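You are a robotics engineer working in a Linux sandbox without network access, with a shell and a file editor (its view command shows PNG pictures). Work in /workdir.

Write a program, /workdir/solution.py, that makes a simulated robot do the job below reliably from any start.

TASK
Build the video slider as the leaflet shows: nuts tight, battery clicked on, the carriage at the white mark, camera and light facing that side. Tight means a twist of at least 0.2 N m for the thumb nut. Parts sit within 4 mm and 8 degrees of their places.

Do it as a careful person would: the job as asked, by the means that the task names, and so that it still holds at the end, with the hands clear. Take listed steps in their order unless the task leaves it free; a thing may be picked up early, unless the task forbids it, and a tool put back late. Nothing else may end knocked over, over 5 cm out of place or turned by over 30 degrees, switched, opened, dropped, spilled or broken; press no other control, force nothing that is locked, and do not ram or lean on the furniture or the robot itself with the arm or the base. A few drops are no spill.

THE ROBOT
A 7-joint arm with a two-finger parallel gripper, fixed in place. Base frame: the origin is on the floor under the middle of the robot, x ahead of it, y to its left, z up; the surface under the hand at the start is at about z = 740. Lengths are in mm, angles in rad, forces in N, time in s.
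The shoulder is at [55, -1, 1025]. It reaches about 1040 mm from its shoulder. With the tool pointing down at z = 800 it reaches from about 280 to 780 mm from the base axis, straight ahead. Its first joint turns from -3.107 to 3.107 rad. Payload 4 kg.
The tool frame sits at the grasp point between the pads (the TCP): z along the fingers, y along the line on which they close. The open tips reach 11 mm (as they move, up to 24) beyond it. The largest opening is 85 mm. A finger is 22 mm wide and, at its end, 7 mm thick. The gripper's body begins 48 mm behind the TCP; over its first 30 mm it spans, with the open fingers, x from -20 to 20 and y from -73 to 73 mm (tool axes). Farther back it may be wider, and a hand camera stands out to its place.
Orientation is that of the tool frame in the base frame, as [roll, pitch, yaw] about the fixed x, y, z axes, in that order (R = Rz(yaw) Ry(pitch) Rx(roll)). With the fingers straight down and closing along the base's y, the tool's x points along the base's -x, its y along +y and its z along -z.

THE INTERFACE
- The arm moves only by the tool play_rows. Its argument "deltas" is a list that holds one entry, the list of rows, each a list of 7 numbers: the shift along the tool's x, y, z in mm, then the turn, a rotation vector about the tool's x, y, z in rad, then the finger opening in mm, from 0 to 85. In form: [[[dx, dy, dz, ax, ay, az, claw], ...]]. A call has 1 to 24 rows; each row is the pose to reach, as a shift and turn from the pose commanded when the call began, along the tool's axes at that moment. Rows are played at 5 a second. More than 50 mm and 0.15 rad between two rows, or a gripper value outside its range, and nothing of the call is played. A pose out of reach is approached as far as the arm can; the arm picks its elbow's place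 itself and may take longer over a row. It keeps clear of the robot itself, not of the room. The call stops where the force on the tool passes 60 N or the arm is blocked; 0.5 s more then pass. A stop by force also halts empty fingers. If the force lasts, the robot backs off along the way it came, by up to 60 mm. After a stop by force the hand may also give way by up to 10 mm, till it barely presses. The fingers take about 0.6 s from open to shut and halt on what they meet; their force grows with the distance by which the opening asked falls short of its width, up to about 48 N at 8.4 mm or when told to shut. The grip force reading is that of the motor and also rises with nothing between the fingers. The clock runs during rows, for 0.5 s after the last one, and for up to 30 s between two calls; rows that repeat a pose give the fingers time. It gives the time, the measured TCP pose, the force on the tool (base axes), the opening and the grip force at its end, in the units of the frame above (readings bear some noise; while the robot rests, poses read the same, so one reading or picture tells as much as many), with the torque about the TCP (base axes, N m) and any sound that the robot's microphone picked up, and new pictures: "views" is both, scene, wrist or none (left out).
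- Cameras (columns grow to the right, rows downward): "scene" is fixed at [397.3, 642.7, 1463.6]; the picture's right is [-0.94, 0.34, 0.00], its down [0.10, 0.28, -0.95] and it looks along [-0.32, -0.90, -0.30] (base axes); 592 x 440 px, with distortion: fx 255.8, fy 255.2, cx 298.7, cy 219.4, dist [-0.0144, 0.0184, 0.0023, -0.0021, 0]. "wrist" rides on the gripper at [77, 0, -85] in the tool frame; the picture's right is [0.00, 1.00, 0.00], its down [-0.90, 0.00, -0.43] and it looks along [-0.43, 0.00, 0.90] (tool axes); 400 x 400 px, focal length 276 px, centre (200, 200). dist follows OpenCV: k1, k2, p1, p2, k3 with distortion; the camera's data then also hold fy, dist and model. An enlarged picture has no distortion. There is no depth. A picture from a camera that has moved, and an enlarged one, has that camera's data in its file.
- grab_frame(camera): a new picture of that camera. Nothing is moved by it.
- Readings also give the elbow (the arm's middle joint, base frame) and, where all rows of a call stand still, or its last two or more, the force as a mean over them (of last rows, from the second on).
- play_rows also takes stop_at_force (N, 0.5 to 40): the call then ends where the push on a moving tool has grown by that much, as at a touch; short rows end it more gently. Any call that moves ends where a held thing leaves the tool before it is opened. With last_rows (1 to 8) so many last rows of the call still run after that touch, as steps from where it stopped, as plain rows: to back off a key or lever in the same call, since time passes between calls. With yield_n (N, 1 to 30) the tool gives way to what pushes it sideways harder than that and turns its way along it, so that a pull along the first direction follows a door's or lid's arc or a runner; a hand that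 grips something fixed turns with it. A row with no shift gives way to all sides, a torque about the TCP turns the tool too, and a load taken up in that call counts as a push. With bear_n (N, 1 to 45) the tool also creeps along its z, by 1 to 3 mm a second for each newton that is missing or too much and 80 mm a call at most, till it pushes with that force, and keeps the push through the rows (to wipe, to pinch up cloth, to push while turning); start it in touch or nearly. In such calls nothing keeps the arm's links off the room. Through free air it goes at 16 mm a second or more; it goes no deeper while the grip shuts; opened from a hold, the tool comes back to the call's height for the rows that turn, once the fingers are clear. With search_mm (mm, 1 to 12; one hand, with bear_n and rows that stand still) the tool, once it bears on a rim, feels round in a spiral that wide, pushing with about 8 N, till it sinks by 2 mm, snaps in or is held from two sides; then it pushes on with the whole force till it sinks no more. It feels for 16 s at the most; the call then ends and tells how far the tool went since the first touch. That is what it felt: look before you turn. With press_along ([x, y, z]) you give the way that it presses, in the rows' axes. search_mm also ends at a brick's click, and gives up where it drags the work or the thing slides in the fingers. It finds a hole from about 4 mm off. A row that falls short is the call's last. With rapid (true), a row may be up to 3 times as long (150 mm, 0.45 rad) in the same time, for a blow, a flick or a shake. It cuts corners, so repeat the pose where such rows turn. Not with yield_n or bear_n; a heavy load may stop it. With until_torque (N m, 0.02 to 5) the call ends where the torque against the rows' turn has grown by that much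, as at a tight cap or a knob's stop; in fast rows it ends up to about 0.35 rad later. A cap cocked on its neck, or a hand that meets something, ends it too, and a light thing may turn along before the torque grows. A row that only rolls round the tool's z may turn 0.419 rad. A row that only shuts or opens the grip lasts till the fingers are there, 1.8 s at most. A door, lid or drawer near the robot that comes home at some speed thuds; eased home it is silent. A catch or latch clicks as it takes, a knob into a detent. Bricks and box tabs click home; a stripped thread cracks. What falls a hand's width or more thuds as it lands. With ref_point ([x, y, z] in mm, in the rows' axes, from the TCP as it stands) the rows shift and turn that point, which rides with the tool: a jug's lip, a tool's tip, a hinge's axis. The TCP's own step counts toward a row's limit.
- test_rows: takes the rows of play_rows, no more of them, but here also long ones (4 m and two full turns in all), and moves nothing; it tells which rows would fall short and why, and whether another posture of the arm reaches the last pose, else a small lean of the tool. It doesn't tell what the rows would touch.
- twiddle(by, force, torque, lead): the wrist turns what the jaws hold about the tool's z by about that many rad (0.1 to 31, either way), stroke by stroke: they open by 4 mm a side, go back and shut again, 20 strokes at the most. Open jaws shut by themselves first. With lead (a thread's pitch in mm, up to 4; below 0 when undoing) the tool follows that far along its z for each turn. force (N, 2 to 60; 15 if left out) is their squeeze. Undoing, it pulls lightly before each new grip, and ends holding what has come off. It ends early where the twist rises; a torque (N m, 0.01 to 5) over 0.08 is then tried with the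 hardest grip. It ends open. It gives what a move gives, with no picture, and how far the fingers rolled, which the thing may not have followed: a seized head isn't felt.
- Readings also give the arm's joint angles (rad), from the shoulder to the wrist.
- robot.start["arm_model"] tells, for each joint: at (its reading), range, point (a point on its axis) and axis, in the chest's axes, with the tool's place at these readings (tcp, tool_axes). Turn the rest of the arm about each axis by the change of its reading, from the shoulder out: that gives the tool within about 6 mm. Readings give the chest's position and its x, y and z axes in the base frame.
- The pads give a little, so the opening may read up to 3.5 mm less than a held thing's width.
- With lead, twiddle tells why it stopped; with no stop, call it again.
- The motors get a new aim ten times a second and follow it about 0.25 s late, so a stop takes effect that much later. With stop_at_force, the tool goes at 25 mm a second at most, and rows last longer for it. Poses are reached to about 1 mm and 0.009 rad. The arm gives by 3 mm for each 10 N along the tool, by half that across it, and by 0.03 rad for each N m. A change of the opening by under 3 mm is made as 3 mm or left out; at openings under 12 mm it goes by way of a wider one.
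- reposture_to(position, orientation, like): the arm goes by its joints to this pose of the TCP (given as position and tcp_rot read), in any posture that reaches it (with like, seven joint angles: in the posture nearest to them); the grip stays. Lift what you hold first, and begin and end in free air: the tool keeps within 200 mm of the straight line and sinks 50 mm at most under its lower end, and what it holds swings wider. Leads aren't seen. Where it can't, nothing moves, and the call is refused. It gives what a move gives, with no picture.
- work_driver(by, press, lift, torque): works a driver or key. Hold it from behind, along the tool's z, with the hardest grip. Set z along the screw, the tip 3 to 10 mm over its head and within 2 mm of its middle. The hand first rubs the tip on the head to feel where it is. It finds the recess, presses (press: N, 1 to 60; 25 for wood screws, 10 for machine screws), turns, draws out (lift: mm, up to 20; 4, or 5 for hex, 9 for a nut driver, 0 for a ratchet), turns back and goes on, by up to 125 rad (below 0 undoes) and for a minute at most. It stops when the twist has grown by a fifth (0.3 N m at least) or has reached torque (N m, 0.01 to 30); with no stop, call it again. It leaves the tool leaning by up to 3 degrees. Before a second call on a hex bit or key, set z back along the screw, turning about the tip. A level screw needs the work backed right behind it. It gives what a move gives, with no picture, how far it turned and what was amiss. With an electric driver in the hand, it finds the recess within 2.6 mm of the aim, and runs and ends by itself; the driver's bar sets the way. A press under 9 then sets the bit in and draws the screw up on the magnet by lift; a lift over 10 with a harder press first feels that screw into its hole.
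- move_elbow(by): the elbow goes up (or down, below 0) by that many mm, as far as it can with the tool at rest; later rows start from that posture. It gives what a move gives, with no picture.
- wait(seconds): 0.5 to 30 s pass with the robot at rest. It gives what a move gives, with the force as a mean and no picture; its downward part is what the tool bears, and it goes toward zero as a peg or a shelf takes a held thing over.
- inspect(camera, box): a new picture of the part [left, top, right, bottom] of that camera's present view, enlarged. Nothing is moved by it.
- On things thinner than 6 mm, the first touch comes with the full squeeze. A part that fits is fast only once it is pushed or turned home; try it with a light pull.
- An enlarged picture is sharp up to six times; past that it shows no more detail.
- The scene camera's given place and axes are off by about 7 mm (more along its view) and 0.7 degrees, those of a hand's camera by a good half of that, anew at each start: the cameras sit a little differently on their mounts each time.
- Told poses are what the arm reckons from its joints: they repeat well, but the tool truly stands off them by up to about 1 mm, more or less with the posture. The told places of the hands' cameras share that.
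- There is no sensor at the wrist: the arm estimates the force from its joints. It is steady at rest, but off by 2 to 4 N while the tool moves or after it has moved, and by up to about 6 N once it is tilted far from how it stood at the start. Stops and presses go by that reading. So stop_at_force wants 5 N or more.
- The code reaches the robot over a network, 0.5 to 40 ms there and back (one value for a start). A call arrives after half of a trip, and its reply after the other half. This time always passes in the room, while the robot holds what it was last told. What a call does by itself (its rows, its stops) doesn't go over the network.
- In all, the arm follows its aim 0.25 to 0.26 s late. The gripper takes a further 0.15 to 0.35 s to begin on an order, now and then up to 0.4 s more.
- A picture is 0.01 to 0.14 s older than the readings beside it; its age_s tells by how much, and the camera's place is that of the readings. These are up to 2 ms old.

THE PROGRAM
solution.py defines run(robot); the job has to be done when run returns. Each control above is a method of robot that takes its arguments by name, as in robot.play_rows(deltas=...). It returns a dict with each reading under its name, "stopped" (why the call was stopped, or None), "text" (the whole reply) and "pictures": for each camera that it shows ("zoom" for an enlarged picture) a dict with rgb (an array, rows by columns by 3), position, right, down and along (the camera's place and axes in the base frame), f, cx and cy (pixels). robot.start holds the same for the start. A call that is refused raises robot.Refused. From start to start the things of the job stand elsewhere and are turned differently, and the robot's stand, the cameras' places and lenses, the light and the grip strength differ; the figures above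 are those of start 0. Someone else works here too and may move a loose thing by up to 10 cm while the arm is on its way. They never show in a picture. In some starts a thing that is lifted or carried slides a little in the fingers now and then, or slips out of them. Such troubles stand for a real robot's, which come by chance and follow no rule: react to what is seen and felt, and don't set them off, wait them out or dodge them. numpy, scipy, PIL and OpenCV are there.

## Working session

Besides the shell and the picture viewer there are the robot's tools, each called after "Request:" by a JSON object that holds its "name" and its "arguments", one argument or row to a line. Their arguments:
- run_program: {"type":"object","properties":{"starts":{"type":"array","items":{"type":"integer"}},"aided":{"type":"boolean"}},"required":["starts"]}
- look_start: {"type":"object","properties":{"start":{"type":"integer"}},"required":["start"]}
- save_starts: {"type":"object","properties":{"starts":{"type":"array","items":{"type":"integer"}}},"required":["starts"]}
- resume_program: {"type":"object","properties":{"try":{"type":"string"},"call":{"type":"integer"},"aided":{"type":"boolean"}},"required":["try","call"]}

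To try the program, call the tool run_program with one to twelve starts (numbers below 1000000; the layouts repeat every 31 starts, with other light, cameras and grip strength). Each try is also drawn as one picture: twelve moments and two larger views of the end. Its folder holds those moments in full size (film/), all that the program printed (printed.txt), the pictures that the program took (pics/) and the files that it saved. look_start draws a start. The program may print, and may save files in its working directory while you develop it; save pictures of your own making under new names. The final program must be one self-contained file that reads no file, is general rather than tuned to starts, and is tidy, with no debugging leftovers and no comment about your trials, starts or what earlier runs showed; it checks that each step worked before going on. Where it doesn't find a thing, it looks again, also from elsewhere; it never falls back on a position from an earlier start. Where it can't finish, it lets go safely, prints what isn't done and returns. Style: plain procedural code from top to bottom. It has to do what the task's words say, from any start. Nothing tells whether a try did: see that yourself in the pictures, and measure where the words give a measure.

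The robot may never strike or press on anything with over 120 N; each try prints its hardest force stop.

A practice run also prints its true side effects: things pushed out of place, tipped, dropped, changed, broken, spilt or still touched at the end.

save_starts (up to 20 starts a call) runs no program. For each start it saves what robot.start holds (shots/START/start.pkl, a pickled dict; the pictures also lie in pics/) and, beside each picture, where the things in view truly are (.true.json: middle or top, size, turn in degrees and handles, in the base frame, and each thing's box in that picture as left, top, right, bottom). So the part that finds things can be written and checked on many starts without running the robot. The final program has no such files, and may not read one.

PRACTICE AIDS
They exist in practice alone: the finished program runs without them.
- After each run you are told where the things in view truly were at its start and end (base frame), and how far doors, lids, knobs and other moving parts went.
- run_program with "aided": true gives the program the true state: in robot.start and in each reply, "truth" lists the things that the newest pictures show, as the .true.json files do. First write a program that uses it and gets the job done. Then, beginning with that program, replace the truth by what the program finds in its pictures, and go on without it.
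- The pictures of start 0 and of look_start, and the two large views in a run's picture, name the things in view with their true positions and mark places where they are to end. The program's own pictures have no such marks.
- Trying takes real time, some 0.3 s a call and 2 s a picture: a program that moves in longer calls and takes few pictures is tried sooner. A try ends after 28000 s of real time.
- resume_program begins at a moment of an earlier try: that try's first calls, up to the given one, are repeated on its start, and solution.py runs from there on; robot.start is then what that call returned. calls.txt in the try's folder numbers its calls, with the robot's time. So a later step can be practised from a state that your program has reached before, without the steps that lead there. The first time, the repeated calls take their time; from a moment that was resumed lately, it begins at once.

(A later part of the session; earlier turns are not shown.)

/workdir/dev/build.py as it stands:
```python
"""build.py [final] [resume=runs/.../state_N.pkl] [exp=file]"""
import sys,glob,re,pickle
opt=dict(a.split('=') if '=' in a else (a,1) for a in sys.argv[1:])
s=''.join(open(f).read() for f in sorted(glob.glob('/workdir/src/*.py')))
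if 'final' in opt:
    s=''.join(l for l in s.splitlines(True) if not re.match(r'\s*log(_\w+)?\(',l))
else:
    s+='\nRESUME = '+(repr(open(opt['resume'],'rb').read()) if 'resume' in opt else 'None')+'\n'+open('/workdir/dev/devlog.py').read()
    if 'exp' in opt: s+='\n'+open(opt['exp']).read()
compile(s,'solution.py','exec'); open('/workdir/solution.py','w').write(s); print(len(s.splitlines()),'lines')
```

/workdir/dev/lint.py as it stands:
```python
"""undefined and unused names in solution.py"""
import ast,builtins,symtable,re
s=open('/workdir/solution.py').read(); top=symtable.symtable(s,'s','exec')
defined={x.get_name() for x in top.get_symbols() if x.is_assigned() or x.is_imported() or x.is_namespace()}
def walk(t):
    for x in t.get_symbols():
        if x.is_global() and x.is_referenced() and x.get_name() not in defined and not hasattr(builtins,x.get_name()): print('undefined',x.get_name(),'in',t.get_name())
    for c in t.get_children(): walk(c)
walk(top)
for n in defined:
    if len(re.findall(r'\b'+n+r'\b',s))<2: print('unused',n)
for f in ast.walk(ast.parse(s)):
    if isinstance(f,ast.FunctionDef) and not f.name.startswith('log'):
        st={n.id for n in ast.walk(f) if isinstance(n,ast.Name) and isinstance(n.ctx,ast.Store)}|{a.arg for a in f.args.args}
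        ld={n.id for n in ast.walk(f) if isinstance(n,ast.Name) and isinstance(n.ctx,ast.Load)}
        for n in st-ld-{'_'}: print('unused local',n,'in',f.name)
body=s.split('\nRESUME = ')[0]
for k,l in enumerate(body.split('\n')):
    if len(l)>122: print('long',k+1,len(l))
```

```bash
cd /workdir && cat src/70_job.py && python3 dev/build.py && python3 dev/lint.py
```

```text
# ---------------------------------------------------------------- nuts and the battery

def far_stud(base):
    """By how much the farther stud is too far off for the upright tool, and its place."""
    studs = [apply(base.T, np.array([s * STUD_X, 0, 47])) for s in SIDES]
    return max(((posture(tool_pose(p + 30 * Z, (0, 0, 0), 0)).stretch - FULL_STRETCH + 19, p) for p in studs), key=first)


def draw_in(base):
    """Slides the far end of the base a little nearer, by its stud, if the nut could not be turned there."""
    if far_stud(base)[0] < 0:
        return
    locate(base)
    excess, stud = far_stud(base)
    out = bearing(azimuth(stud))
    pinch = tool_pose(stud, (0.15 + excess / 250) * np.cross(out, Z), 0) @ pose(-tip_of(6) * Z)
    set_claw(24)
    travel(moved(pinch, 25 * Z))
    if not glide(pinch, stop_at_force=9)['stopped']:
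        set_claw(0)
        glide(moved(pinch, -max(excess + 5, 0) * out), 20, stop_at_force=25)
        set_claw(24)
    glide(moved(state.aim, 25 * Z))
    locate(base)


def twist_after(angle):
    """Turns the tool clockwise, and reads the twist against it."""
    return play([state.aim @ pose(turn=angle * Z)] * 3)['torque'][2]


def reach_round(nut):
    """Puts the open fingers round a nut on its stud, with room for the wrist to turn."""
    set_claw(40)
    travel(tool_pose(nut.T[:3, 3] + (4.5 + tip_of(26)) * Z, (0, 0, 0), 1.5))


def tighten(nut):
    """Runs a nut down its stud, then turns it on in small steps until the twist is well over what is asked."""
    for _ in range(3):
        reach_round(nut)
        set_claw(22)
        glide(moved(state.aim, -1.2 * Z))
        for _ in range(5):
            reply = note(state.robot.twiddle(by=16, lead=1.0, torque=0.35))
            state.aim, state.claw = state.tool, state.opening
            log('twiddle', reply['fingers rolled'], reply['stopped'], state.tool[:3, 3] - nut.T[:3, 3])
            if reply['stopped']:
                break
        if not in_seat(nut, moved(nut.seat, -THREAD * Z)):
            continue
        reach_round(nut)
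        free = np.mean([twist_after(0.1) for _ in range(4)])
        set_claw(0)
        twists = [0.0]
        while len(twists) < 6 or len(twists) < 14 and np.mean(twists[-2:]) < 1.9 * TIGHT:
            twists.append(twist_after(0.12) - free)
        log('twists', free, twists)
        set_claw(40)
        glide(moved(state.aim, 25 * Z), 50, 0)
        if np.sort(twists)[-2] > 1.3 * TIGHT:
            return
    raise Trouble('the nut does not get tight')


def click_on(battery):
    """Presses on the battery with the shut finger tips, harder and harder until it clicks."""
    if state.clicked:
        return
    top = apply(battery.T, battery.body.high[2] * Z)
    lean = np.cross(bearing(azimuth(top)), Z)
    poses = [(tilt, tool_pose(top, tilt * lean, yaw_of(battery.T) - azimuth(top) + half) @ pose(-tip_of(0) * Z))
             for tilt in (0, 0.1, 0.2, 0.3) for half in (0, np.pi)]
    touch = min(((strain(moved(T, 15 * Z)) + 8 * tilt, T) for tilt, T in poses), key=first)[1]
    set_claw(0)
    travel(moved(touch, 15 * Z))
    for depth in np.arange(2, 42, 2.5):
        force = glide(moved(touch, -depth * Z), 20)['wrist_force']
        log('press', depth, force, state.tool[2, 3] - touch[2, 3])
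        if state.clicked or norm(force) > 50:
            break
    glide(moved(touch, 15 * Z), 30)
    if not state.clicked:
        battery.host = None
        raise Trouble('the battery does not click')


# ---------------------------------------------------------------- the job

TIGHT = 0.2
THREAD = 6.5


def step(name, host, place, entry, finish=None):
    """A part, what it goes onto, its seat there, how far over the seat they first meet, and what makes it fast."""
    return SimpleNamespace(name=name, host=host, seat=pose(place), entry=entry, finish=finish)


STEPS = {
    'right saddle': step('saddle', 'base', (STUD_X, 0, 12.3), 48.2),
    'left saddle': step('saddle', 'base', (-STUD_X, 0, 12.3), 48.2),
    'back rod': step('rod', 'base', (0, ROD_Y, 32.6), 13),
    'front rod': step('rod', 'base', (0, -ROD_Y, 32.6), 13),
    'right clamp': step('clamp', 'base', (STUD_X, 0, 33.8), 26.7),
    'left clamp': step('clamp', 'base', (-STUD_X, 0, 33.8), 26.7),
    'right nut': step('nut', 'base', (STUD_X, 0, 49.2 + THREAD), 4.8, tighten),
    'left nut': step('nut', 'base', (-STUD_X, 0, 49.2 + THREAD), 4.8, tighten),
    'carriage': step('carriage', 'base', (0, 0, 34.3), 6),
    'level': step('level', 'carriage', (-48, 0, 21.2), 4.2),
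    'riser': step('riser', 'carriage', (0, 0, 17.9), 7.5),
    'drive': step('drive', 'carriage', (46, 0, 10), 15.4),
    'left post': step('post', 'carriage', (-80, 0, 9.9), 15.5),
    'right post': step('post', 'carriage', (80, 0, 9.9), 15.5),
    'camera': step('camera', 'riser', (0, 0, 24.4), 7.6),
    'light': step('light', 'right post', (0, 0, 54.1), 15.9),
    'microphone': step('microphone', 'left post', (0, 0, 54.3), 15.7),
    'battery': step('battery', 'camera', (0, 0, 44.5), 3, click_on),
    'filter': step('filter', 'light', (0, -15.2, 6), 37.8),
    'windscreen': step('windscreen', 'microphone', (0, 0, 29.6), 30.2),
}


def in_seat(part, seat):
    """Looks from two sides, and in doubt from two more, whether a part sits in that seat of its host."""
    host, pictures = part.host, []
    for turn in (0, 1.2):
        pictures += close_views(part, host.T @ seat, turn=turn)
        H = fit_around(host.body, host.T, pictures, (1, 1, 0.1, 1e-4, 1e-4, 1e-4), blockers_of(host))
        if quality(host.body, H, pictures, blockers_of(host)) > SURE:
            shift(host, H)
        elif turn:
            locate(host)
        wanted, others = host.T @ seat, blockers_of(part)
        T = fit_around(part.body, wanted, pictures, (3, 3, 3, 0.02, 0.02, 0.05), others, 1.5)
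        found, error = quality(part.body, T, pictures, others), inv(wanted) @ T
        log_fit('seated', part, found, T, pictures, others, error[:3, 3], (turn_of(error) * 1000).round())
        if found > 0.5 and norm(apply(error, part.body.middle) - part.body.middle) < 2.6 and norm(turn_of(error)) < 0.1:
            part.T = fit(part.body, wanted, pictures, (2, 2, 0.2, 0.001, 0.001, 0.03), others)
            return True
    return False


def build_in(part, job):
    host = state.built[job.host]
    if part.host is None:
        if part.name == 'saddle':
            draw_in(host)
        if part.name == 'carriage':
            locate(host)
        make_way(part, host.T @ job.seat)
        target = fetch(part, [host.T @ job.seat @ S for S in part.kind.alike], job.entry + 10)
        state.clicked = False
        set_in(host, job.seat, inv(host.T @ job.seat) @ target, job.entry)
        part.host, part.seat = host, job.seat
        if not in_seat(part, job.seat):
            part.host = None
            raise Trouble(f'the {part.name} does not sit in its place')
    if job.finish:
        job.finish(part)


def free_hand():
    """After trouble: puts what the hand still holds back where it was, or notes where it fell."""
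    part = state.held
    if part:
        play([state.aim] * 3)
    if part and not gripping():
        part.T, state.held = state.tool @ state.hold, None
        part.T = moved(part.T, (BENCH - lowest(part.body, part.T)) * Z)
    elif part:
        glide(within_reach(moved(state.aim, 20 * Z)), 40, 0)
        travel(within_reach(over(part.T, part.depth + 20)))
        look_at_hold()
        if not lower(part.T, max(part.depth - 3, 8)):
            glide(over(part.T, 0), 25, stop_at_force=8)
        let_go()


def insist(action, *arguments, tries=5):
    """Tries an action until it works; tells whether it did."""
    for _ in range(tries):
        try:
            free_hand()
            action(*arguments)
            return True
        except (Trouble, state.robot.Refused) as trouble:
            print(f'Trouble: {trouble}.')
            log('TROUBLE', trouble)
    return False


def withdraw():
    travel(state.home)


def begin(robot):
    start = robot.start
    chest = np.array(start['chest position']), np.array(start['chest axes'])
    vars(state).update(robot=robot, lens=start['pictures']['wrist'], mount=NOMINAL_MOUNT, camera_gaps=[],
                       cast=np.ones(3, np.float32), things=[], built={}, held=None, hold=None, claw=85.0, clicked=False,
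                       shoulder=chest[0] + np.array([*start['arm_model']['point'][0][:2], 0]) @ chest[1])
    note(start)
    state.aim = state.home = state.tool
    log_begin()


def run(robot):
    begin(robot)
    if state.things or insist(survey, tries=2):
        state.built['base'] = named('base')[0]
        for title, job in STEPS.items():
            if title in state.built:
                continue
            log_mark(title)
            part = min((t for t in named(job.name) if t.host is None), key=lambda t: t.T is None)
            if not insist(build_in, part, job):
                break
            state.built[title] = part
    log_mark('end')
    insist(withdraw)
    missing = [title for title in STEPS if title not in state.built]
    print('Not done: ' + ', '.join(missing) + '.' if missing else 'The slider is built.')
1990 lines
undefined experiment in run
unused log_truth
long 866 123
```

Request:
{"name": "run_program", "arguments": {
  "starts": [12,15,16,17,18,19,36,32],
  "aided": true
}}

```text
start 12: the program ran to its end; ended at 1846 s after 757 calls; force stops 0; side effects: none; picture: runs/019_start12/film.png
truly, at the start (base frame, mm): slider base middle [509.0, -332.0, 770.0], turned -135.0 degrees; rod saddle middle [513.0, -158.0, 750.0], turned 173.0 degrees; slider rod middle [323.0, -170.0, 759.0], turned -131.0 degrees; rod clamp middle [834.0, -225.0, 748.0], turned -84.0 degrees; rod saddle middle [612.0, -109.0, 750.0], turned 158.0 degrees; slider rod middle [360.0, -201.0, 759.0], turned -131.0 degrees; rod clamp middle [538.0, 26.0, 748.0], turned -165.0 degrees; carriage middle [406.0, -296.0, 753.0], turned -142.0 degrees; bubble level middle [605.0, -38.0, 748.0], turned 111.0 degrees; camera riser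 middle [724.0, -259.0, 756.0], turned 58.0 degrees; mini camera middle [322.0, -516.0, 764.0], turned -138.0 degrees; accessory post middle [189.0, -418.0, 780.0], turned -133.0 degrees; accessory post middle [145.0, -465.0, 780.0], turned -133.0 degrees; memory drive middle [225.0, -672.0, 766.0], turned 123.0 degrees; microphone middle [515.0, -455.0, 770.0], turned -34.0 degrees; windscreen middle [346.0, -656.0, 761.0], turned -79.0 degrees
truly, at the end (base frame, mm): slider base middle [509.0, -333.0, 770.0], turned -135.0 degrees; rod saddle middle [397.0, -446.0, 762.0], turned -135.0 degrees; slider rod middle [497.0, -320.0, 772.0], turned 45.0 degrees; rod clamp middle [397.0, -445.0, 780.0], turned 44.0 degrees; rod saddle middle [622.0, -221.0, 762.0], turned -135.0 degrees; slider rod middle [523.0, -346.0, 772.0], turned -135.0 degrees; rod clamp middle [622.0, -220.0, 780.0], turned -136.0 degrees; carriage middle [510.0, -334.0, 787.0], turned -135.0 degrees; bubble level middle [544.0, -300.0, 803.0], turned -33.0 degrees; camera riser middle [510.0, -334.0, 808.0], turned -45.0 degrees; mini camera middle [506.0, -329.0, 840.0], turned -135.0 degrees; accessory post middle [567.0, -277.0, 819.0], turned 135.0 degrees; accessory post middle [453.0, -390.0, 819.0], turned -135.0 degrees; memory drive middle [477.0, -367.0, 810.0], turned 45.0 degrees; microphone middle [566.0, -277.0, 868.0], turned -134.0 degrees; windscreen middle [566.0, -278.0, 889.0], turned 5.0 degrees
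The slider is built.

start 15: the program ran to its end; ended at 1916 s after 769 calls; force stops 0; side effects: none; picture: runs/019_start15/film.png
truly, at the start (base frame, mm): slider base middle [418.0, -500.0, 770.0], turned -134.0 degrees; rod saddle middle [436.0, -307.0, 750.0], turned -75.0 degrees; slider rod middle [206.0, -352.0, 759.0], turned -135.0 degrees; rod clamp middle [523.0, -213.0, 748.0], turned 171.0 degrees; rod saddle middle [592.0, -262.0, 750.0], turned 129.0 degrees; slider rod middle [240.0, -386.0, 759.0], turned -135.0 degrees; rod clamp middle [443.0, -138.0, 748.0], turned 69.0 degrees; carriage middle [337.0, -447.0, 753.0], turned -137.0 degrees; bubble level middle [419.0, -198.0, 748.0], turned 80.0 degrees; camera riser middle [433.0, -633.0, 756.0], turned 103.0 degrees; mini camera middle [225.0, -684.0, 764.0], turned -148.0 degrees; accessory post middle [110.0, -584.0, 780.0], turned -136.0 degrees; accessory post middle [63.0, -629.0, 780.0], turned -136.0 degrees; memory drive middle [223.0, -770.0, 766.0], turned 92.0 degrees; microphone middle [373.0, -709.0, 770.0], turned -143.0 degrees; windscreen middle [224.0, -570.0, 761.0], turned -90.0 degrees
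truly, at the end (base frame, mm): slider base middle [418.0, -500.0, 770.0], turned -134.0 degrees; rod saddle middle [527.0, -384.0, 762.0], turned -133.0 degrees; slider rod middle [406.0, -487.0, 772.0], turned -133.0 degrees; rod clamp middle [308.0, -616.0, 780.0], turned -134.0 degrees; slider rod middle [431.0, -513.0, 772.0], turned 47.0 degrees; rod clamp middle [528.0, -385.0, 780.0], turned 45.0 degrees; carriage middle [419.0, -500.0, 787.0], turned -133.0 degrees; bubble level middle [452.0, -465.0, 803.0], turned 72.0 degrees; camera riser middle [419.0, -500.0, 808.0], turned -133.0 degrees; mini camera middle [415.0, -496.0, 840.0], turned -133.0 degrees; accessory post middle [474.0, -442.0, 819.0], turned 46.0 degrees; microphone middle [474.0, -442.0, 868.0], turned -134.0 degrees; windscreen middle [474.0, -442.0, 889.0], turned -6.0 degrees; cube light middle [360.0, -556.0, 860.0], turned -134.0 degrees; colour filter middle [353.0, -548.0, 870.0], turned -134.0 degrees; thumb nut middle [527.0, -384.0, 796.0], turned 82.0 degrees
Trouble: the nut is no longer where it was.
The slider is built.

start 16: the program ran to its end; ended at 1977 s after 717 calls; force stops 0; side effects: none; picture: runs/019_start16/film.png
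truly, at the start (base frame, mm): slider base middle [507.0, -492.0, 770.0], turned -143.0 degrees; rod saddle middle [556.0, -255.0, 750.0], turned -151.0 degrees; slider rod middle [347.0, -306.0, 759.0], turned -135.0 degrees; rod clamp middle [652.0, -279.0, 748.0], turned 98.0 degrees; rod saddle middle [546.0, -96.0, 750.0], turned 168.0 degrees; slider rod middle [381.0, -339.0, 759.0], turned -135.0 degrees; rod clamp middle [565.0, -187.0, 748.0], turned 38.0 degrees; carriage middle [440.0, -387.0, 753.0], turned -131.0 degrees; bubble level middle [608.0, -111.0, 748.0], turned -127.0 degrees; camera riser middle [692.0, -347.0, 756.0], turned -147.0 degrees; mini camera middle [352.0, -694.0, 764.0], turned -133.0 degrees; accessory post middle [181.0, -573.0, 780.0], turned -149.0 degrees; accessory post middle [125.0, -606.0, 780.0], turned -149.0 degrees; memory drive middle [200.0, -472.0, 766.0], turned -125.0 degrees; microphone middle [358.0, -788.0, 770.0], turned 61.0 degrees; windscreen middle [331.0, -515.0, 761.0], turned -39.0 degrees
truly, at the end (base frame, mm): slider base middle [507.0, -492.0, 770.0], turned -143.0 degrees; rod saddle middle [633.0, -395.0, 762.0], turned -143.0 degrees; slider rod middle [497.0, -477.0, 772.0], turned -143.0 degrees; rod clamp middle [633.0, -396.0, 780.0], turned 35.0 degrees; rod saddle middle [381.0, -588.0, 762.0], turned 37.0 degrees; slider rod middle [517.0, -506.0, 772.0], turned -143.0 degrees; rod clamp middle [381.0, -588.0, 780.0], turned 36.0 degrees; carriage middle [507.0, -491.0, 787.0], turned -143.0 degrees; bubble level middle [631.0, -234.0, 748.0], turned -37.0 degrees; camera riser middle [441.0, -378.0, 756.0], turned -45.0 degrees; mini camera middle [352.0, -694.0, 764.0],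 turned -133.0 degrees; accessory post middle [181.0, -573.0, 780.0], turned -149.0 degrees; accessory post middle [125.0, -606.0, 780.0], turned -149.0 degrees; memory drive middle [200.0, -472.0, 766.0], turned -125.0 degrees; microphone middle [358.0, -788.0, 770.0], turned 61.0 degrees; windscreen middle [331.0, -515.0, 761.0], turned -39.0 degrees
Trouble: the carriage is no longer where it was.
Trouble: a move was stopped (stopped in row 12: the held thing left the tool; the commanded pose is now the measured one).
Trouble: the level cannot be gripped.
Trouble: the level cannot be gripped.
Trouble: the level cannot be gripped.
Trouble: the level cannot be gripped.
Not done: level, riser, drive, left post, right post, camera, light, microphone, battery, filter, windscreen.

start 17: the program ran to its end; ended at 1809 s after 655 calls; force stops 0; side effects: none; picture: runs/019_start17/film.png
truly, at the start (base frame, mm): slider base middle [509.0, -403.0, 770.0], turned -135.0 degrees; rod saddle middle [622.0, -186.0, 750.0], turned 165.0 degrees; slider rod middle [358.0, -166.0, 747.0], turned 47.0 degrees; rod clamp middle [661.0, -394.0, 748.0], turned -139.0 degrees; rod saddle middle [531.0, -74.0, 750.0], turned 109.0 degrees; slider rod middle [380.0, -274.0, 759.0], turned -135.0 degrees; rod clamp middle [589.0, -128.0, 748.0], turned -58.0 degrees; carriage middle [419.0, -330.0, 753.0], turned -133.0 degrees; bubble level middle [571.0, -239.0, 748.0], turned 163.0 degrees; camera riser middle [746.0, -177.0, 756.0], turned 54.0 degrees; mini camera middle [333.0, -453.0, 764.0], turned 63.0 degrees; accessory post middle [203.0, -453.0, 780.0], turned -131.0 degrees; accessory post middle [160.0, -502.0, 780.0], turned -131.0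 degrees; memory drive middle [213.0, -588.0, 766.0], turned -76.0 degrees; microphone middle [559.0, -510.0, 770.0], turned -5.0 degrees; windscreen middle [387.0, -734.0, 761.0], turned -76.0 degrees
truly, at the end (base frame, mm): slider base middle [509.0, -402.0, 770.0], turned -135.0 degrees; rod saddle middle [622.0, -290.0, 762.0], turned 45.0 degrees; slider rod middle [521.0, -416.0, 772.0], turned -135.0 degrees; rod clamp middle [397.0, -515.0, 780.0], turned 44.0 degrees; rod saddle middle [396.0, -515.0, 762.0], turned -135.0 degrees; slider rod middle [496.0, -390.0, 772.0], turned -135.0 degrees; rod clamp middle [621.0, -290.0, 780.0], turned 43.0 degrees; carriage middle [509.0, -402.0, 787.0], turned -135.0 degrees; bubble level middle [630.0, -160.0, 748.0], turned 164.0 degrees; camera riser middle [419.0, -326.0, 756.0], turned 47.0 degrees; mini camera middle [333.0, -453.0, 764.0], turned 63.0 degrees; accessory post middle [203.0, -453.0, 780.0], turned -131.0 degrees; accessory post middle [160.0, -502.0, 780.0], turned -131.0 degrees; memory drive middle [213.0, -588.0, 766.0], turned -76.0 degrees; microphone middle [559.0, -510.0, 770.0], turned -5.0 degrees; windscreen middle [387.0, -734.0, 761.0], turned -76.0 degrees
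Trouble: the level is no longer where it was.
Trouble: the level cannot be gripped.
Trouble: the level cannot be gripped.
Trouble: the level cannot be gripped.
Trouble: the level cannot be gripped.
Not done: level, riser, drive, left post, right post, camera, light, microphone, battery, filter, windscreen.

start 18: the program ran to its end; ended at 2164 s after 965 calls; force stops 0; side effects: none; picture: runs/019_start18/film.png
truly, at the start (base frame, mm): slider base middle [588.0, -218.0, 770.0], turned -93.0 degrees; rod saddle middle [386.0, 8.0, 750.0], turned -110.0 degrees; slider rod middle [321.0, -213.0, 759.0], turned -92.0 degrees; rod clamp middle [317.0, 86.0, 748.0], turned -39.0 degrees; rod saddle middle [654.0, 61.0, 750.0], turned 3.0 degrees; slider rod middle [369.0, -214.0, 759.0], turned -92.0 degrees; rod clamp middle [573.0, 79.0, 748.0], turned -164.0 degrees; carriage middle [451.0, -293.0, 753.0], turned -82.0 degrees; bubble level middle [699.0, 71.0, 748.0], turned -171.0 degrees; camera riser middle [752.0, 19.0, 756.0], turned 156.0 degrees; mini camera middle [551.0, -458.0, 764.0], turned -40.0 degrees; accessory post middle [372.0, -452.0, 780.0], turned -89.0 degrees; accessory post middle [373.0, -517.0, 780.0], turned -89.0 degrees; memory drive middle [468.0, -484.0, 766.0], turned -152.0 degrees; microphone middle [688.0, -503.0, 770.0], turned 173.0 degrees; windscreen middle [457.0, -597.0, 761.0], turned -5.0 degrees
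truly, at the end (base frame, mm): slider base middle [588.0, -218.0, 770.0], turned -93.0 degrees; rod saddle middle [598.0, -59.0, 762.0], turned -93.0 degrees; slider rod middle [607.0, -220.0, 772.0], turned 87.0 degrees; rod clamp middle [598.0, -59.0, 780.0], turned 85.0 degrees; rod saddle middle [579.0, -377.0, 762.0], turned -93.0 degrees; slider rod middle [571.0, -217.0, 772.0], turned 87.0 degrees; rod clamp middle [580.0, -377.0, 780.0], turned -94.0 degrees; carriage middle [589.0, -223.0, 787.0], turned -93.0 degrees; bubble level middle [591.0, -175.0, 803.0], turned 178.0 degrees; camera riser middle [589.0, -223.0, 808.0], turned 177.0 degrees; mini camera middle [583.0, -223.0, 840.0], turned -93.0 degrees; accessory post middle [594.0, -143.0, 819.0], turned -94.0 degrees; memory drive middle [587.0, -269.0, 810.0], turned -93.0 degrees; microphone middle [594.0, -143.0, 868.0], turned -4.0 degrees; windscreen middle [593.0, -143.0, 889.0], turned -77.0 degrees; cube light middle [581.0, -303.0, 860.0], turned -93.0 degrees
Trouble: a move was stopped (stopped in row 5: the held thing left the tool; the commanded pose is now the measured one).
Trouble: the riser does not go in.
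Trouble: a move was stopped (stopped in row 5: the held thing left the tool; the commanded pose is now the measured one).
The slider is built.

start 19: the program ran to its end; ended at 1876 s after 746 calls; force stops 0; side effects: none; picture: runs/019_start19/film.png
truly, at the start (base frame, mm): slider base middle [500.0, -407.0, 770.0], turned -139.0 degrees; rod saddle middle [487.0, -109.0, 750.0], turned 115.0 degrees; slider rod middle [286.0, -285.0, 759.0], turned -137.0 degrees; rod clamp middle [516.0, -177.0, 748.0], turned -98.0 degrees; rod saddle middle [528.0, -25.0, 750.0], turned -172.0 degrees; slider rod middle [318.0, -320.0, 759.0], turned -137.0 degrees; rod clamp middle [641.0, -194.0, 748.0], turned -156.0 degrees; carriage middle [402.0, -366.0, 753.0], turned -135.0 degrees; bubble level middle [582.0, -107.0, 748.0], turned -124.0 degrees; camera riser middle [678.0, -360.0, 756.0], turned 70.0 degrees; mini camera middle [357.0, -629.0, 764.0], turned -54.0 degrees; accessory post middle [158.0, -508.0, 780.0], turned -132.0 degrees; accessory post middle [114.0, -556.0, 780.0], turned -132.0 degrees; memory drive middle [120.0, -674.0, 766.0], turned 73.0 degrees; microphone middle [232.0, -666.0, 770.0], turned 144.0 degrees; windscreen middle [340.0, -773.0, 761.0], turned -119.0 degrees
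truly, at the end (base frame, mm): slider base middle [500.0, -406.0, 770.0], turned -139.0 degrees; rod saddle middle [620.0, -301.0, 762.0], turned -139.0 degrees; slider rod middle [489.0, -393.0, 772.0], turned -139.0 degrees; rod clamp middle [381.0, -512.0, 780.0], turned -141.0 degrees; slider rod middle [512.0, -420.0, 772.0], turned 41.0 degrees; rod clamp middle [620.0, -302.0, 780.0], turned 40.0 degrees; carriage middle [501.0, -407.0, 787.0], turned -139.0 degrees; mini camera middle [497.0, -402.0, 840.0], turned -139.0 degrees; accessory post middle [562.0, -354.0, 819.0], turned -138.0 degrees; microphone middle [561.0, -354.0, 868.0], turned 132.0 degrees; windscreen middle [561.0, -355.0, 889.0], turned -89.0 degrees; cube light middle [439.0, -456.0, 860.0], turned -139.0 degrees; colour filter middle [432.0, -448.0, 870.0], turned 41.0 degrees; thumb nut middle [380.0, -511.0, 796.0], turned 118.0 degrees; thumb nut middle [619.0, -302.0, 796.0], turned 147.0 degrees; camera battery middle [502.0, -406.0, 869.0], turned -139.0 degrees
Trouble: a move was stopped (stopped in row 5: the held thing left the tool; the commanded pose is now the measured one).
The slider is built.

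start 36: the program ran to its end; ended at 2294 s after 948 calls; force stops 0; side effects: none; picture: runs/019_start36/film.png
truly, at the start (base frame, mm): slider base middle [499.0, -485.0, 770.0], turned -132.0 degrees; rod saddle middle [580.0, -186.0, 750.0], turned 68.0 degrees; slider rod middle [319.0, -306.0, 759.0], turned -135.0 degrees; rod clamp middle [740.0, -418.0, 748.0], turned -87.0 degrees; rod saddle middle [638.0, -298.0, 750.0], turned 116.0 degrees; slider rod middle [353.0, -340.0, 759.0], turned -135.0 degrees; rod clamp middle [637.0, -161.0, 748.0], turned 35.0 degrees; carriage middle [428.0, -406.0, 753.0], turned -133.0 degrees; bubble level middle [690.0, -150.0, 748.0], turned -142.0 degrees; camera riser middle [506.0, -273.0, 756.0], turned 96.0 degrees; mini camera middle [353.0, -682.0, 764.0], turned 166.0 degrees; accessory post middle [212.0, -526.0, 780.0], turned -136.0 degrees; accessory post middle [165.0, -572.0, 780.0], turned -136.0 degrees; memory drive middle [276.0, -720.0, 766.0], turned -49.0 degrees; microphone middle [573.0, -528.0, 770.0], turned -167.0 degrees; windscreen middle [229.0, -747.0, 761.0], turned 144.0 degrees
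truly, at the end (base frame, mm): slider base middle [499.0, -485.0, 770.0], turned -132.0 degrees; rod saddle middle [607.0, -369.0, 762.0], turned 47.0 degrees; slider rod middle [512.0, -499.0, 772.0], turned -133.0 degrees; rod clamp middle [607.0, -368.0, 780.0], turned 46.0 degrees; rod saddle middle [392.0, -603.0, 762.0], turned 47.0 degrees; slider rod middle [486.0, -474.0, 772.0], turned -133.0 degrees; rod clamp middle [392.0, -604.0, 780.0], turned 47.0 degrees; carriage middle [499.0, -488.0, 787.0], turned -133.0 degrees; camera riser middle [499.0, -488.0, 808.0], turned 138.0 degrees; mini camera middle [495.0, -484.0, 840.0], turned -132.0 degrees; accessory post middle [445.0, -546.0, 819.0], turned -132.0 degrees; accessory post middle [553.0, -429.0, 819.0], turned 139.0 degrees; memory drive middle [468.0, -521.0, 810.0], turned -133.0 degrees; microphone middle [553.0, -428.0, 868.0], turned -131.0 degrees; windscreen middle [229.0, -747.0, 761.0], turned 144.0 degrees; cube light middle [442.0, -544.0, 860.0], turned -131.0 degrees
Trouble: the nut is no longer where it was.
Trouble: the filter does not sit in its place.
Trouble: the filter does not sit in its place.
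Trouble: the filter does not sit in its place.
Trouble: the filter does not sit in its place.
Trouble: the filter does not sit in its place.
Not done: filter, windscreen.

start 32: the program ran to its end; ended at 2196 s after 896 calls; force stops 0; side effects: none; picture: runs/019_start32/film.png
truly, at the start (base frame, mm): slider base middle [451.0, 414.0, 770.0], turned 133.0 degrees; rod saddle middle [205.0, 437.0, 750.0], turned 29.0 degrees; slider rod middle [268.0, 234.0, 759.0], turned -45.0 degrees; rod clamp middle [163.0, 511.0, 748.0], turned 131.0 degrees; rod saddle middle [106.0, 397.0, 750.0], turned -91.0 degrees; slider rod middle [302.0, 268.0, 759.0], turned -45.0 degrees; rod clamp middle [290.0, 603.0, 748.0], turned -142.0 degrees; carriage middle [404.0, 287.0, 753.0], turned -37.0 degrees; camera riser middle [307.0, 441.0, 756.0], turned -54.0 degrees; mini camera middle [607.0, 203.0, 764.0], turned 163.0 degrees; accessory post middle [543.0, 80.0, 780.0], turned -54.0 degrees; accessory post middle [582.0, 27.0, 780.0], turned -54.0 degrees; memory drive middle [623.0, -18.0, 766.0], turned 151.0 degrees; microphone middle [761.0, 191.0, 770.0], turned -135.0 degrees; windscreen middle [727.0, 112.0, 761.0], turned -81.0 degrees; cube light middle [645.0, 124.0, 762.0], turned -21.0 degrees
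truly, at the end (base frame, mm): slider base middle [451.0, 414.0, 770.0], turned 133.0 degrees; rod saddle middle [342.0, 531.0, 762.0], turned -47.0 degrees; slider rod middle [438.0, 402.0, 772.0], turned 133.0 degrees; rod clamp middle [560.0, 298.0, 780.0], turned 132.0 degrees; rod saddle middle [560.0, 299.0, 762.0], turned 133.0 degrees; slider rod middle [465.0, 426.0, 772.0], turned 133.0 degrees; rod clamp middle [342.0, 530.0, 780.0], turned -49.0 degrees; carriage middle [452.0, 414.0, 787.0], turned 133.0 degrees; bubble level middle [485.0, 380.0, 803.0], turned 156.0 degrees; camera riser middle [452.0, 415.0, 808.0], turned 43.0 degrees; mini camera middle [456.0, 420.0, 840.0], turned 134.0 degrees; accessory post middle [507.0, 356.0, 819.0], turned -47.0 degrees; accessory post middle [397.0, 472.0, 819.0], turned 133.0 degrees; memory drive middle [420.0, 448.0, 810.0], turned -47.0 degrees; microphone middle [507.0, 356.0, 868.0], turned -136.0 degrees; windscreen middle [507.0, 356.0, 889.0], turned 147.0 degrees
Trouble: the carriage is no longer where it was.
Trouble: a move was stopped (stopped in row 12: the held thing left the tool; the commanded pose is now the measured one).
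Trouble: a move was stopped (stopped in row 5: the held thing left the tool; the commanded pose is now the measured one).
The slider is built.
```

```bash
cd /workdir && python3 dev/sum.py 019 | cut -c1-220 | head -120
```

```text
019_start12 The slider is built. | #755 1836s ===== end real 1940 cpu 167
  #235 right clamp: staged
  #483 riser: fit77 hold SLID riser 0.82 [-0.2 -0.6 -0.1] -2 | 0.82 [-0.3 -0.7 -0.1] 5 | 0.65 [0.3 -0.7 -1.2] 9 | true [0.1 0.3 -0.9]
  #560 right post: fit96 hold SLID post 0.73 [0 -0 0] 0 | 0.63 [0 -0 0] 0 | 0.58 [0 -0 0] 0 | 0.58 [0 -0 0] 0 | 0.75 [0.7 -0 -0.9] -33 | 0.71 [1.5 -0 -1.7] -40 | true [-0.6 0.9 -0.2]
  #585 camera: 2 taps fit101 hold SLID camera 0.64 [0.1 -0.2 -0] 2 | 0.78 [0.1 -0.7 -0.1] 2 | 0.51 [0.3 -0.7 -0.4] 0 | true [0.8 -0.2 0.1] | fit102 hold SLID camera 0.35 [0 -0 -0.3] -1 | 0.29 [-0.3 0 2.1] 0 | 0.42 [-0.5 
  #614 light: fit109 hold SLID light 0.52 [0 0 0.1] 0 | 0.82 [-0 0 4.1] 0 | 0.77 [-0 0 4.1] 0 | 0.52 [1 0 1.6] 0 | 0.39 [0.4 0 1.1] -39 | 0.65 [0.3 -0 3.9] -9 | true 
  #665 battery: #701 'snap'}
  #702 filter: fit126 hold SLID filter 0.77 [0 -0.5 0] 0 | 0.80 [0.1 -0.5 0] 0 | 0.70 [-0.3 -0.4 -0.5] 4 | true  | fit127 hold SLID filter 0.86 [-0 0 -0.1] -1 | 0.88 [0 0 -0.8] 0 | 0.83 [0 0 -0.8] 0 | 0.80 [-0.1 -0 -0.1]
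  #729 windscreen: fit132 hold SLID windscreen 0.90 [0.3 -0.6 0] -1 | 0.91 [0.5 -0.6 0.1] -11 | 0.66 [0.5 -0.6 -0] -17 | true [0.4 -0.1 0.1]
019_start15 The slider is built. | #767 1908s ===== end real 1950 cpu 174
  #301 right nut: #310 TROUBLE the nut is no longer where it was | fit47 examine nut 0.04
  #669 battery: #711 'snap'}
  #740 windscreen: fit131 hold SLID windscreen 0.64 [-0.5 0.6 0] -3 | 0.84 [-0.9 0.5 0.1] -12 | 0.59 [-1.2 0.5 0.4] -21 | true [-1.2 0.6 -0.1]
019_start16 Not done: level, riser, drive, left post, right post, camera | #714 1934s ===== end real 2327 cpu 580
  #109 right saddle: fit15 hold SLID saddle 0.24 [0 -0 0.2] 0 | 0.80 [0 0 2.4] 0 | 0.75 [0 0 2.5] 0 | 0.74 [0.6 -0 1.6] 1 | 0.69 [0 0 2.4] 4 | 0.65 [-0.1 0 2.5] 4 | true [-0.4 -0.1 2]
  #293 right nut: staged
  #433 carriage: #449 TROUBLE the carriage is no longer where it was | fit66 examine carriage 0.34
  #497 level: #511 'thud'} | #511 TROUBLE a move was stopped (stopped in row 12: the held thing left the tool; the commanded pose is now the mea | fit76 examine level 0.00 | staged | #621 TROUBLE the level cannot be grip
019_start17 Not done: level, riser, drive, left post, right post, camera | #652 1766s ===== end real 2191 cpu 548
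  #447 level: #456 TROUBLE the level is no longer where it was | fit70 examine level 0.00 | staged | #562 TROUBLE the level cannot be gripped | staged | #592 TROUBLE the level cannot be gripped | staged | #622 TROUBLE th
019_start18 The slider is built. | #963 2154s ===== end real 2426 cpu 179
  #467 riser: 42 taps #479 TROUBLE a move was stopped (stopped in row 5: the held thing left the tool; the commanded pose is now the meas | fit80 hold SLID riser 0.33 [-0 0 -0] 0 | 0.40 [0.4 0 -3] -1 | 0.35 [0.4 0 -3.1] 
  #734 left post: fit142 hold SLID post 0.75 [-0 -0.1 0.1] -1 | 0.66 [-0 -0.1 0.2] 0 | 0.60 [-0 -0.1 0.1] 0 | 0.84 [-0.2 -0 0.1] -6 | 0.75 [-0 -0.1 0.1] -13 | 0.73 [-0.1 -0 0.1] -12 | true [0.6 1.6 -1.1]
  #759 right post: fit148 hold SLID post 0.74 [0 0 0.1] 0 | 0.64 [-0 0 0.1] 0 | 0.59 [-0 0 0] 0 | 0.79 [-0.1 0 0.1] -5 | 0.73 [0.4 0 -0.5] -16 | 0.70 [1 -0 -1.1] -21 | true [-1.2 0.1 -1.5]
  #783 camera: #794 TROUBLE a move was stopped (stopped in row 5: the held thing left the tool; the commanded pose is now the meas | fit157 hold SLID camera 0.22 [-0 -0 0] 0 | 0.58 [-0.1 -0.1 3.1] 0 | 0.54 [-0.1 -0.1 3.1
  #873 battery: #906 'snap'}
019_start19 The slider is built. | #744 1864s ===== end real 1930 cpu 153
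  #113 right saddle: fit15 hold SLID saddle 0.29 [0 0 0.2] 0 | 0.83 [0 0 3.4] 0 | 0.79 [0 0 3.4] 0 | 0.70 [0.9 0 2.2] 1 | 0.70 [0.5 -0 2.8] 4 | 0.67 [0.3 0 3.1] 5 | true [1.2 0.1 3]
  #245 right clamp: fit35 hold SLID clamp 0.12 [0 0 0] 0 | 0.88 [0 -0 3.6] 0 | 0.82 [0 -0 3.6] 0 | 0.70 [0.9 0 2.4] 0 | 0.75 [0.2 0 3.3] -4 | 0.73 [0 -0 3.5] -7 | true [1.1 1 3.3]
  #488 drive: fit80 hold SLID drive 0.76 [-0 0.2 0] 0 | 0.69 [0 0.2 0.1] 1 | 0.74 [0 0.2 0.1] 1 | 0.84 [0.3 0.1 -0.1] 7 | 0.73 [-0.6 0.1 0.8] 22 | 0.70 [-0.8 0.1 1] 25 | true [-0 0.2 -0.7]
  #588 light: 2 taps 
  #642 battery: #678 'snap'}
  #679 filter: #690 TROUBLE a move was stopped (stopped in row 5: the held thing left the tool; the commanded pose is now the meas
019_start32 The slider is built. | #895 2190s ===== end real 2275 cpu 240
  #412 carriage: #427 TROUBLE the carriage is no longer where it was | fit65 examine carriage 0.30
  #578 right post: #590 'thud'} | #590 TROUBLE a move was stopped (stopped in row 12: the held thing left the tool; the commanded pose is now the mea | fit99 examine post 0.14 | fit100 examine post 0.27 | staged
  #675 camera: 3 taps 
  #708 light: 6 taps 
  #779 battery: #815 'snap'}
  #816 filter: #827 TROUBLE a move was stopped (stopped in row 5: the held thing left the tool; the commanded pose is now the meas
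  #867 windscreen: fit153 hold SLID windscreen 0.68 [-0 0.2 0] -5 | 0.87 [0.3 0.3 0.1] -14 | 0.56 [-0.1 0.2 0.6] -23 | true [-0.1 0.3 -0.5]
019_start36 Not done: filter, windscreen. | #946 2280s ===== end real 2411 cpu 250
  #179 right saddle: fit32 hold SLID saddle 0.75 [0.1 0.2 -0] 0 | 0.80 [0.1 0.3 -0] 1 | 0.63 [1.1 0.4 -1.5] 15 | true [-1.2 1.3 0.3]
  #205 left saddle: fit39 hold SLID saddle 0.66 [0 0 -0] -1 | 0.57 [0 0 -0] 0 | 0.52 [0 0 -0] 0 | 0.50 [0.1 0 -0.1] -1 | 0.68 [1.6 0.1 -1.7] 15 | 0.62 [1.7 0.1 -1.9] 16 | true [0.7 -2 0.4]
  #419 left nut: #428 TROUBLE the nut is no longer where it was | fit71 examine nut 0.09
  #500 carriage: fit82 hold SLID carriage 0.51 [0.2 -0 -0] 0 | 0.46 [-0.1 -0 -0.1] -4 | 0.63 [1 0.4 -1.6] -3 | true [-0.5 -1.9 -0.3]
  #636 right post: fit113 hold SLID post 0.81 [0 -0 0] 0 | 0.66 [0 0 0] 0 | 0.61 [0 0 0] 0 | 0.84 [-0.1 -0 0] -4 | 0.77 [0.9 0 -0.9] -18 | 0.73 [2.2 0 -2.3] -30 | true [0.2 -1.5 0.3]
  #687 light: 2 taps 
  #742 battery: #782 'snap'}
  #783 filter: 5 taps #816 TROUBLE the filter does not sit in its place | #849 TROUBLE the filter does not sit in its place | #882 TROUBLE the filter does not sit in its place | #914 TROUBLE the filter does not sit in it
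```

```bash
cd /workdir && cat dev/lg.sh dev/devlog.py; ls runs/019_start16
```

```text
#!/bin/bash
# lg.sh RUN START FROM TO [grep]
awk -v a=$3 -v b=$4 '{n=substr($1,2)+0} n>=a && n<=b' /workdir/runs/$(printf %03d $1)_start$2/log.txt | grep -E "${5:-.}" | cut -d' ' -f1,3- | cut -c1-${W:-190}


# ======================= development only
import pickle, time, traceback, os
np.set_printoptions(suppress=True, precision=2, linewidth=220)
DEV = SimpleNamespace(calls=0, time=0.0, records=[], truth={}, last=None, t0=time.time(), n=0, pics=0)


class Counting:
    def __init__(self, robot):
        self.robot, self.start, self.Refused = robot, robot.start, robot.Refused

    def __getattr__(self, name):
        def call(**kw):
            r = getattr(self.robot, name)(**kw)
            DEV.calls += 1
            DEV.time = r.get('time', DEV.time) or DEV.time
            DEV.last = r if 'wrist_force' in r else DEV.last
            DEV.pics += len(r.get('pictures') or ())
            if r.get('truth'): DEV.truth = r['truth']
            if 'sound' in r['text'].lower() or 'hear' in r['text'].lower(): log('SOUND', {k: v for k, v in r.items() if 'sound' in k or 'hear' in k} or r['text'])
            return r
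        return call


def fmt(v):
    if isinstance(v, (float, np.floating)): return f'{v:.2f}'
    if isinstance(v, np.ndarray): return '[' + ' '.join(f'{x:.2f}'.rstrip('0').rstrip('.') for x in v.ravel()) + ']'
    if isinstance(v, (list, tuple)): return '(' + ' '.join(fmt(x) for x in v) + ')'
    return str(v)


def log(*a):
    with open('log.txt', 'a') as f: print(f'#{DEV.calls} {DEV.time:.0f}s', *[fmt(v) for v in a], file=f)


def log_stop(reply, options):
    if reply['stopped'] and not options: log('STOP', reply['stopped'], reply['text'])


def log_picture(p):
    p.call, p.index, p.folder = DEV.calls, DEV.pics - 1, os.getcwd()


def brief(p):
    return {k: v for k, v in vars(p).items() if k not in ('smooth', 'cache')}


def name_of(body):
    return next(n for n, k in KINDS.items() if k.body is body)


def true_error(part, T):
    names = {'base': 'slider base', 'rod': 'slider rod', 'camera': 'mini camera'}
    m = apply(T, part.body.middle)
    e = [m - t['centre'] for t in DEV.truth if names.get(part.name, part.name) in t['name']]
    return min(e, key=norm) if e else ''


def log_fit(tag, part, found, T, pictures, others, *more, quiet=False):
    DEV.n += 1
    with open('fits.pkl', 'ab') as f:
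        pickle.dump(dict(n=DEV.n, tag=tag, name=part.name, q=found, T=T, before=part.T, pictures=[brief(p) for p in pictures], mount=state.mount,
                         cast=state.cast, others=[(name_of(b), U) for b, U in others]), f)
    if not quiet: log(f'fit{DEV.n}', tag, part.name, 'q', found, T[:3, 3].round(1), *more, true_error(part, T))


def log_hold(picture, results):
    def d(V):
        H = inv(picture.tool) @ V; m = state.held.grip.middle
        return (apply(H, m) - apply(state.hold, m)).round(1), round(turn_of(H @ inv(state.hold))[1] * 1000)
    best = int(np.argmax([r[0] for r in results]))
    log_fit('hold', state.held, *results[best], [picture], blockers_of(state.held), quiet=True)
    log(f'fit{DEV.n} hold', 'SLID' if best else 'firm', state.held.name, *[x for q, T in results for x in (q, *d(T), '|')], 'true', tool_error(picture))


def tool_error(picture):
    e = true_error(state.held, picture.tool @ state.hold)
    return e if isinstance(e, str) else (-e @ picture.tool[:3, :3]).round(1)


def log_plan(part, way, pictures):
    if not pictures and way: return
    if way is None: return log('plan', part.name, 'none')
    A, B = way.take[0] @ way.approach, way.target @ way.hold
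    log('plan', part.name, 'skew', turn_of(inv(way.hold) @ way.approach), 'width', way.grip.width, 'spare', way.take[1], 'tcp', way.hold[:3, 3], 'tilt', np.arccos(min(1, -A[2, 2])), np.arccos(min(1, -B[2, 2])),
        'roll', posture(A).roll, posture(B).roll, 'stretch', round(posture(A).stretch), round(posture(B).stretch))


def log_miss(tag, goal, reply=None):
    E = inv(goal) @ state.tool @ state.hold
    log(tag, E[:3, 3], (turn_of(E) * 1000).round(), 'F', DEV.last['wrist_force'], 'op', state.opening, (reply['stopped'] or '')[:60] if reply else '')


def log_truth(part):
    pass


def log_mark(tag):
    log('=====', tag, f'real {time.time() - DEV.t0:.0f} cpu {time.process_time():.0f}')
    index = {id(t): k for k, t in enumerate(state.things)}
    snap = dict(calls=DEV.calls, mount=state.mount, cast=state.cast, gaps=state.camera_gaps, ahead=state.ahead, claw=state.claw, aim=state.aim,
                things=[(t.name, t.T, index.get(id(t.host)), t.seat) for t in state.things], built={k: index[id(t)] for k, t in state.built.items()},
                overview=[brief(p) for p in getattr(state, 'overview', [])], extra={k: getattr(state, k) for k in ('work_area', 'home', 'centre') if hasattr(state, k)})
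    pickle.dump(snap, open(f'state_{DEV.calls}.pkl', 'wb'))


def log_begin():
    if RESUME:
        snap = pickle.loads(RESUME)
        vars(state).update(mount=snap['mount'], cast=snap['cast'], camera_gaps=snap['gaps'], ahead=snap['ahead'], claw=snap['claw'], aim=snap['aim'], **snap['extra'])
        state.things = [thing(n, T) for n, T, _, _ in snap['things']]
        for t, (_, _, h, seat) in zip(state.things, snap['things']):
            t.host, t.seat = None if h is None else state.things[h], seat
        state.overview = []
        state.centre = getattr(state, 'centre', state.things[1].T[:3, 3])
        for m in snap.get('overview', []):
            files = sorted((f for f in os.listdir(m['folder'] + '/pics') if f.endswith('.png') and not f.startswith('000_')), key=lambda f: int(f.split('_')[0]))
            state.overview.append(SimpleNamespace(**m, cache={}, smooth=cv2.GaussianBlur(cv2.imread(m['folder'] + '/pics/' + files[m['index']])[..., ::-1].astype(np.float32), (0, 0), .8)))
        state.built = {k: state.things[i] for k, i in snap['built'].items()}


plain_run = run


def run(robot):
    robot = Counting(robot)
    if RESUME:
        DEV.calls = pickle.loads(RESUME)['calls']; DEV.pics = len(robot.start.get('pictures') or ())
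        robot.start = {'arm_model': {'point': [[60, 0, 0]]}, **robot.start, 'pictures': robot.grab_frame(camera='wrist')['pictures']}
    try:
        (experiment if 'experiment' in globals() else plain_run)(robot)
    except Exception:
        log('CRASH', traceback.format_exc())
        print('CRASH', traceback.format_exc()[-300:])
calls.txt
film
film.png
fits.pkl
log.txt
pics
printed.txt
solution.py
state_109.pkl
state_136.pkl
state_162.pkl
state_202.pkl
state_241.pkl
state_267.pkl
state_293.pkl
state_377.pkl
state_433.pkl
state_497.pkl
state_714.pkl
```

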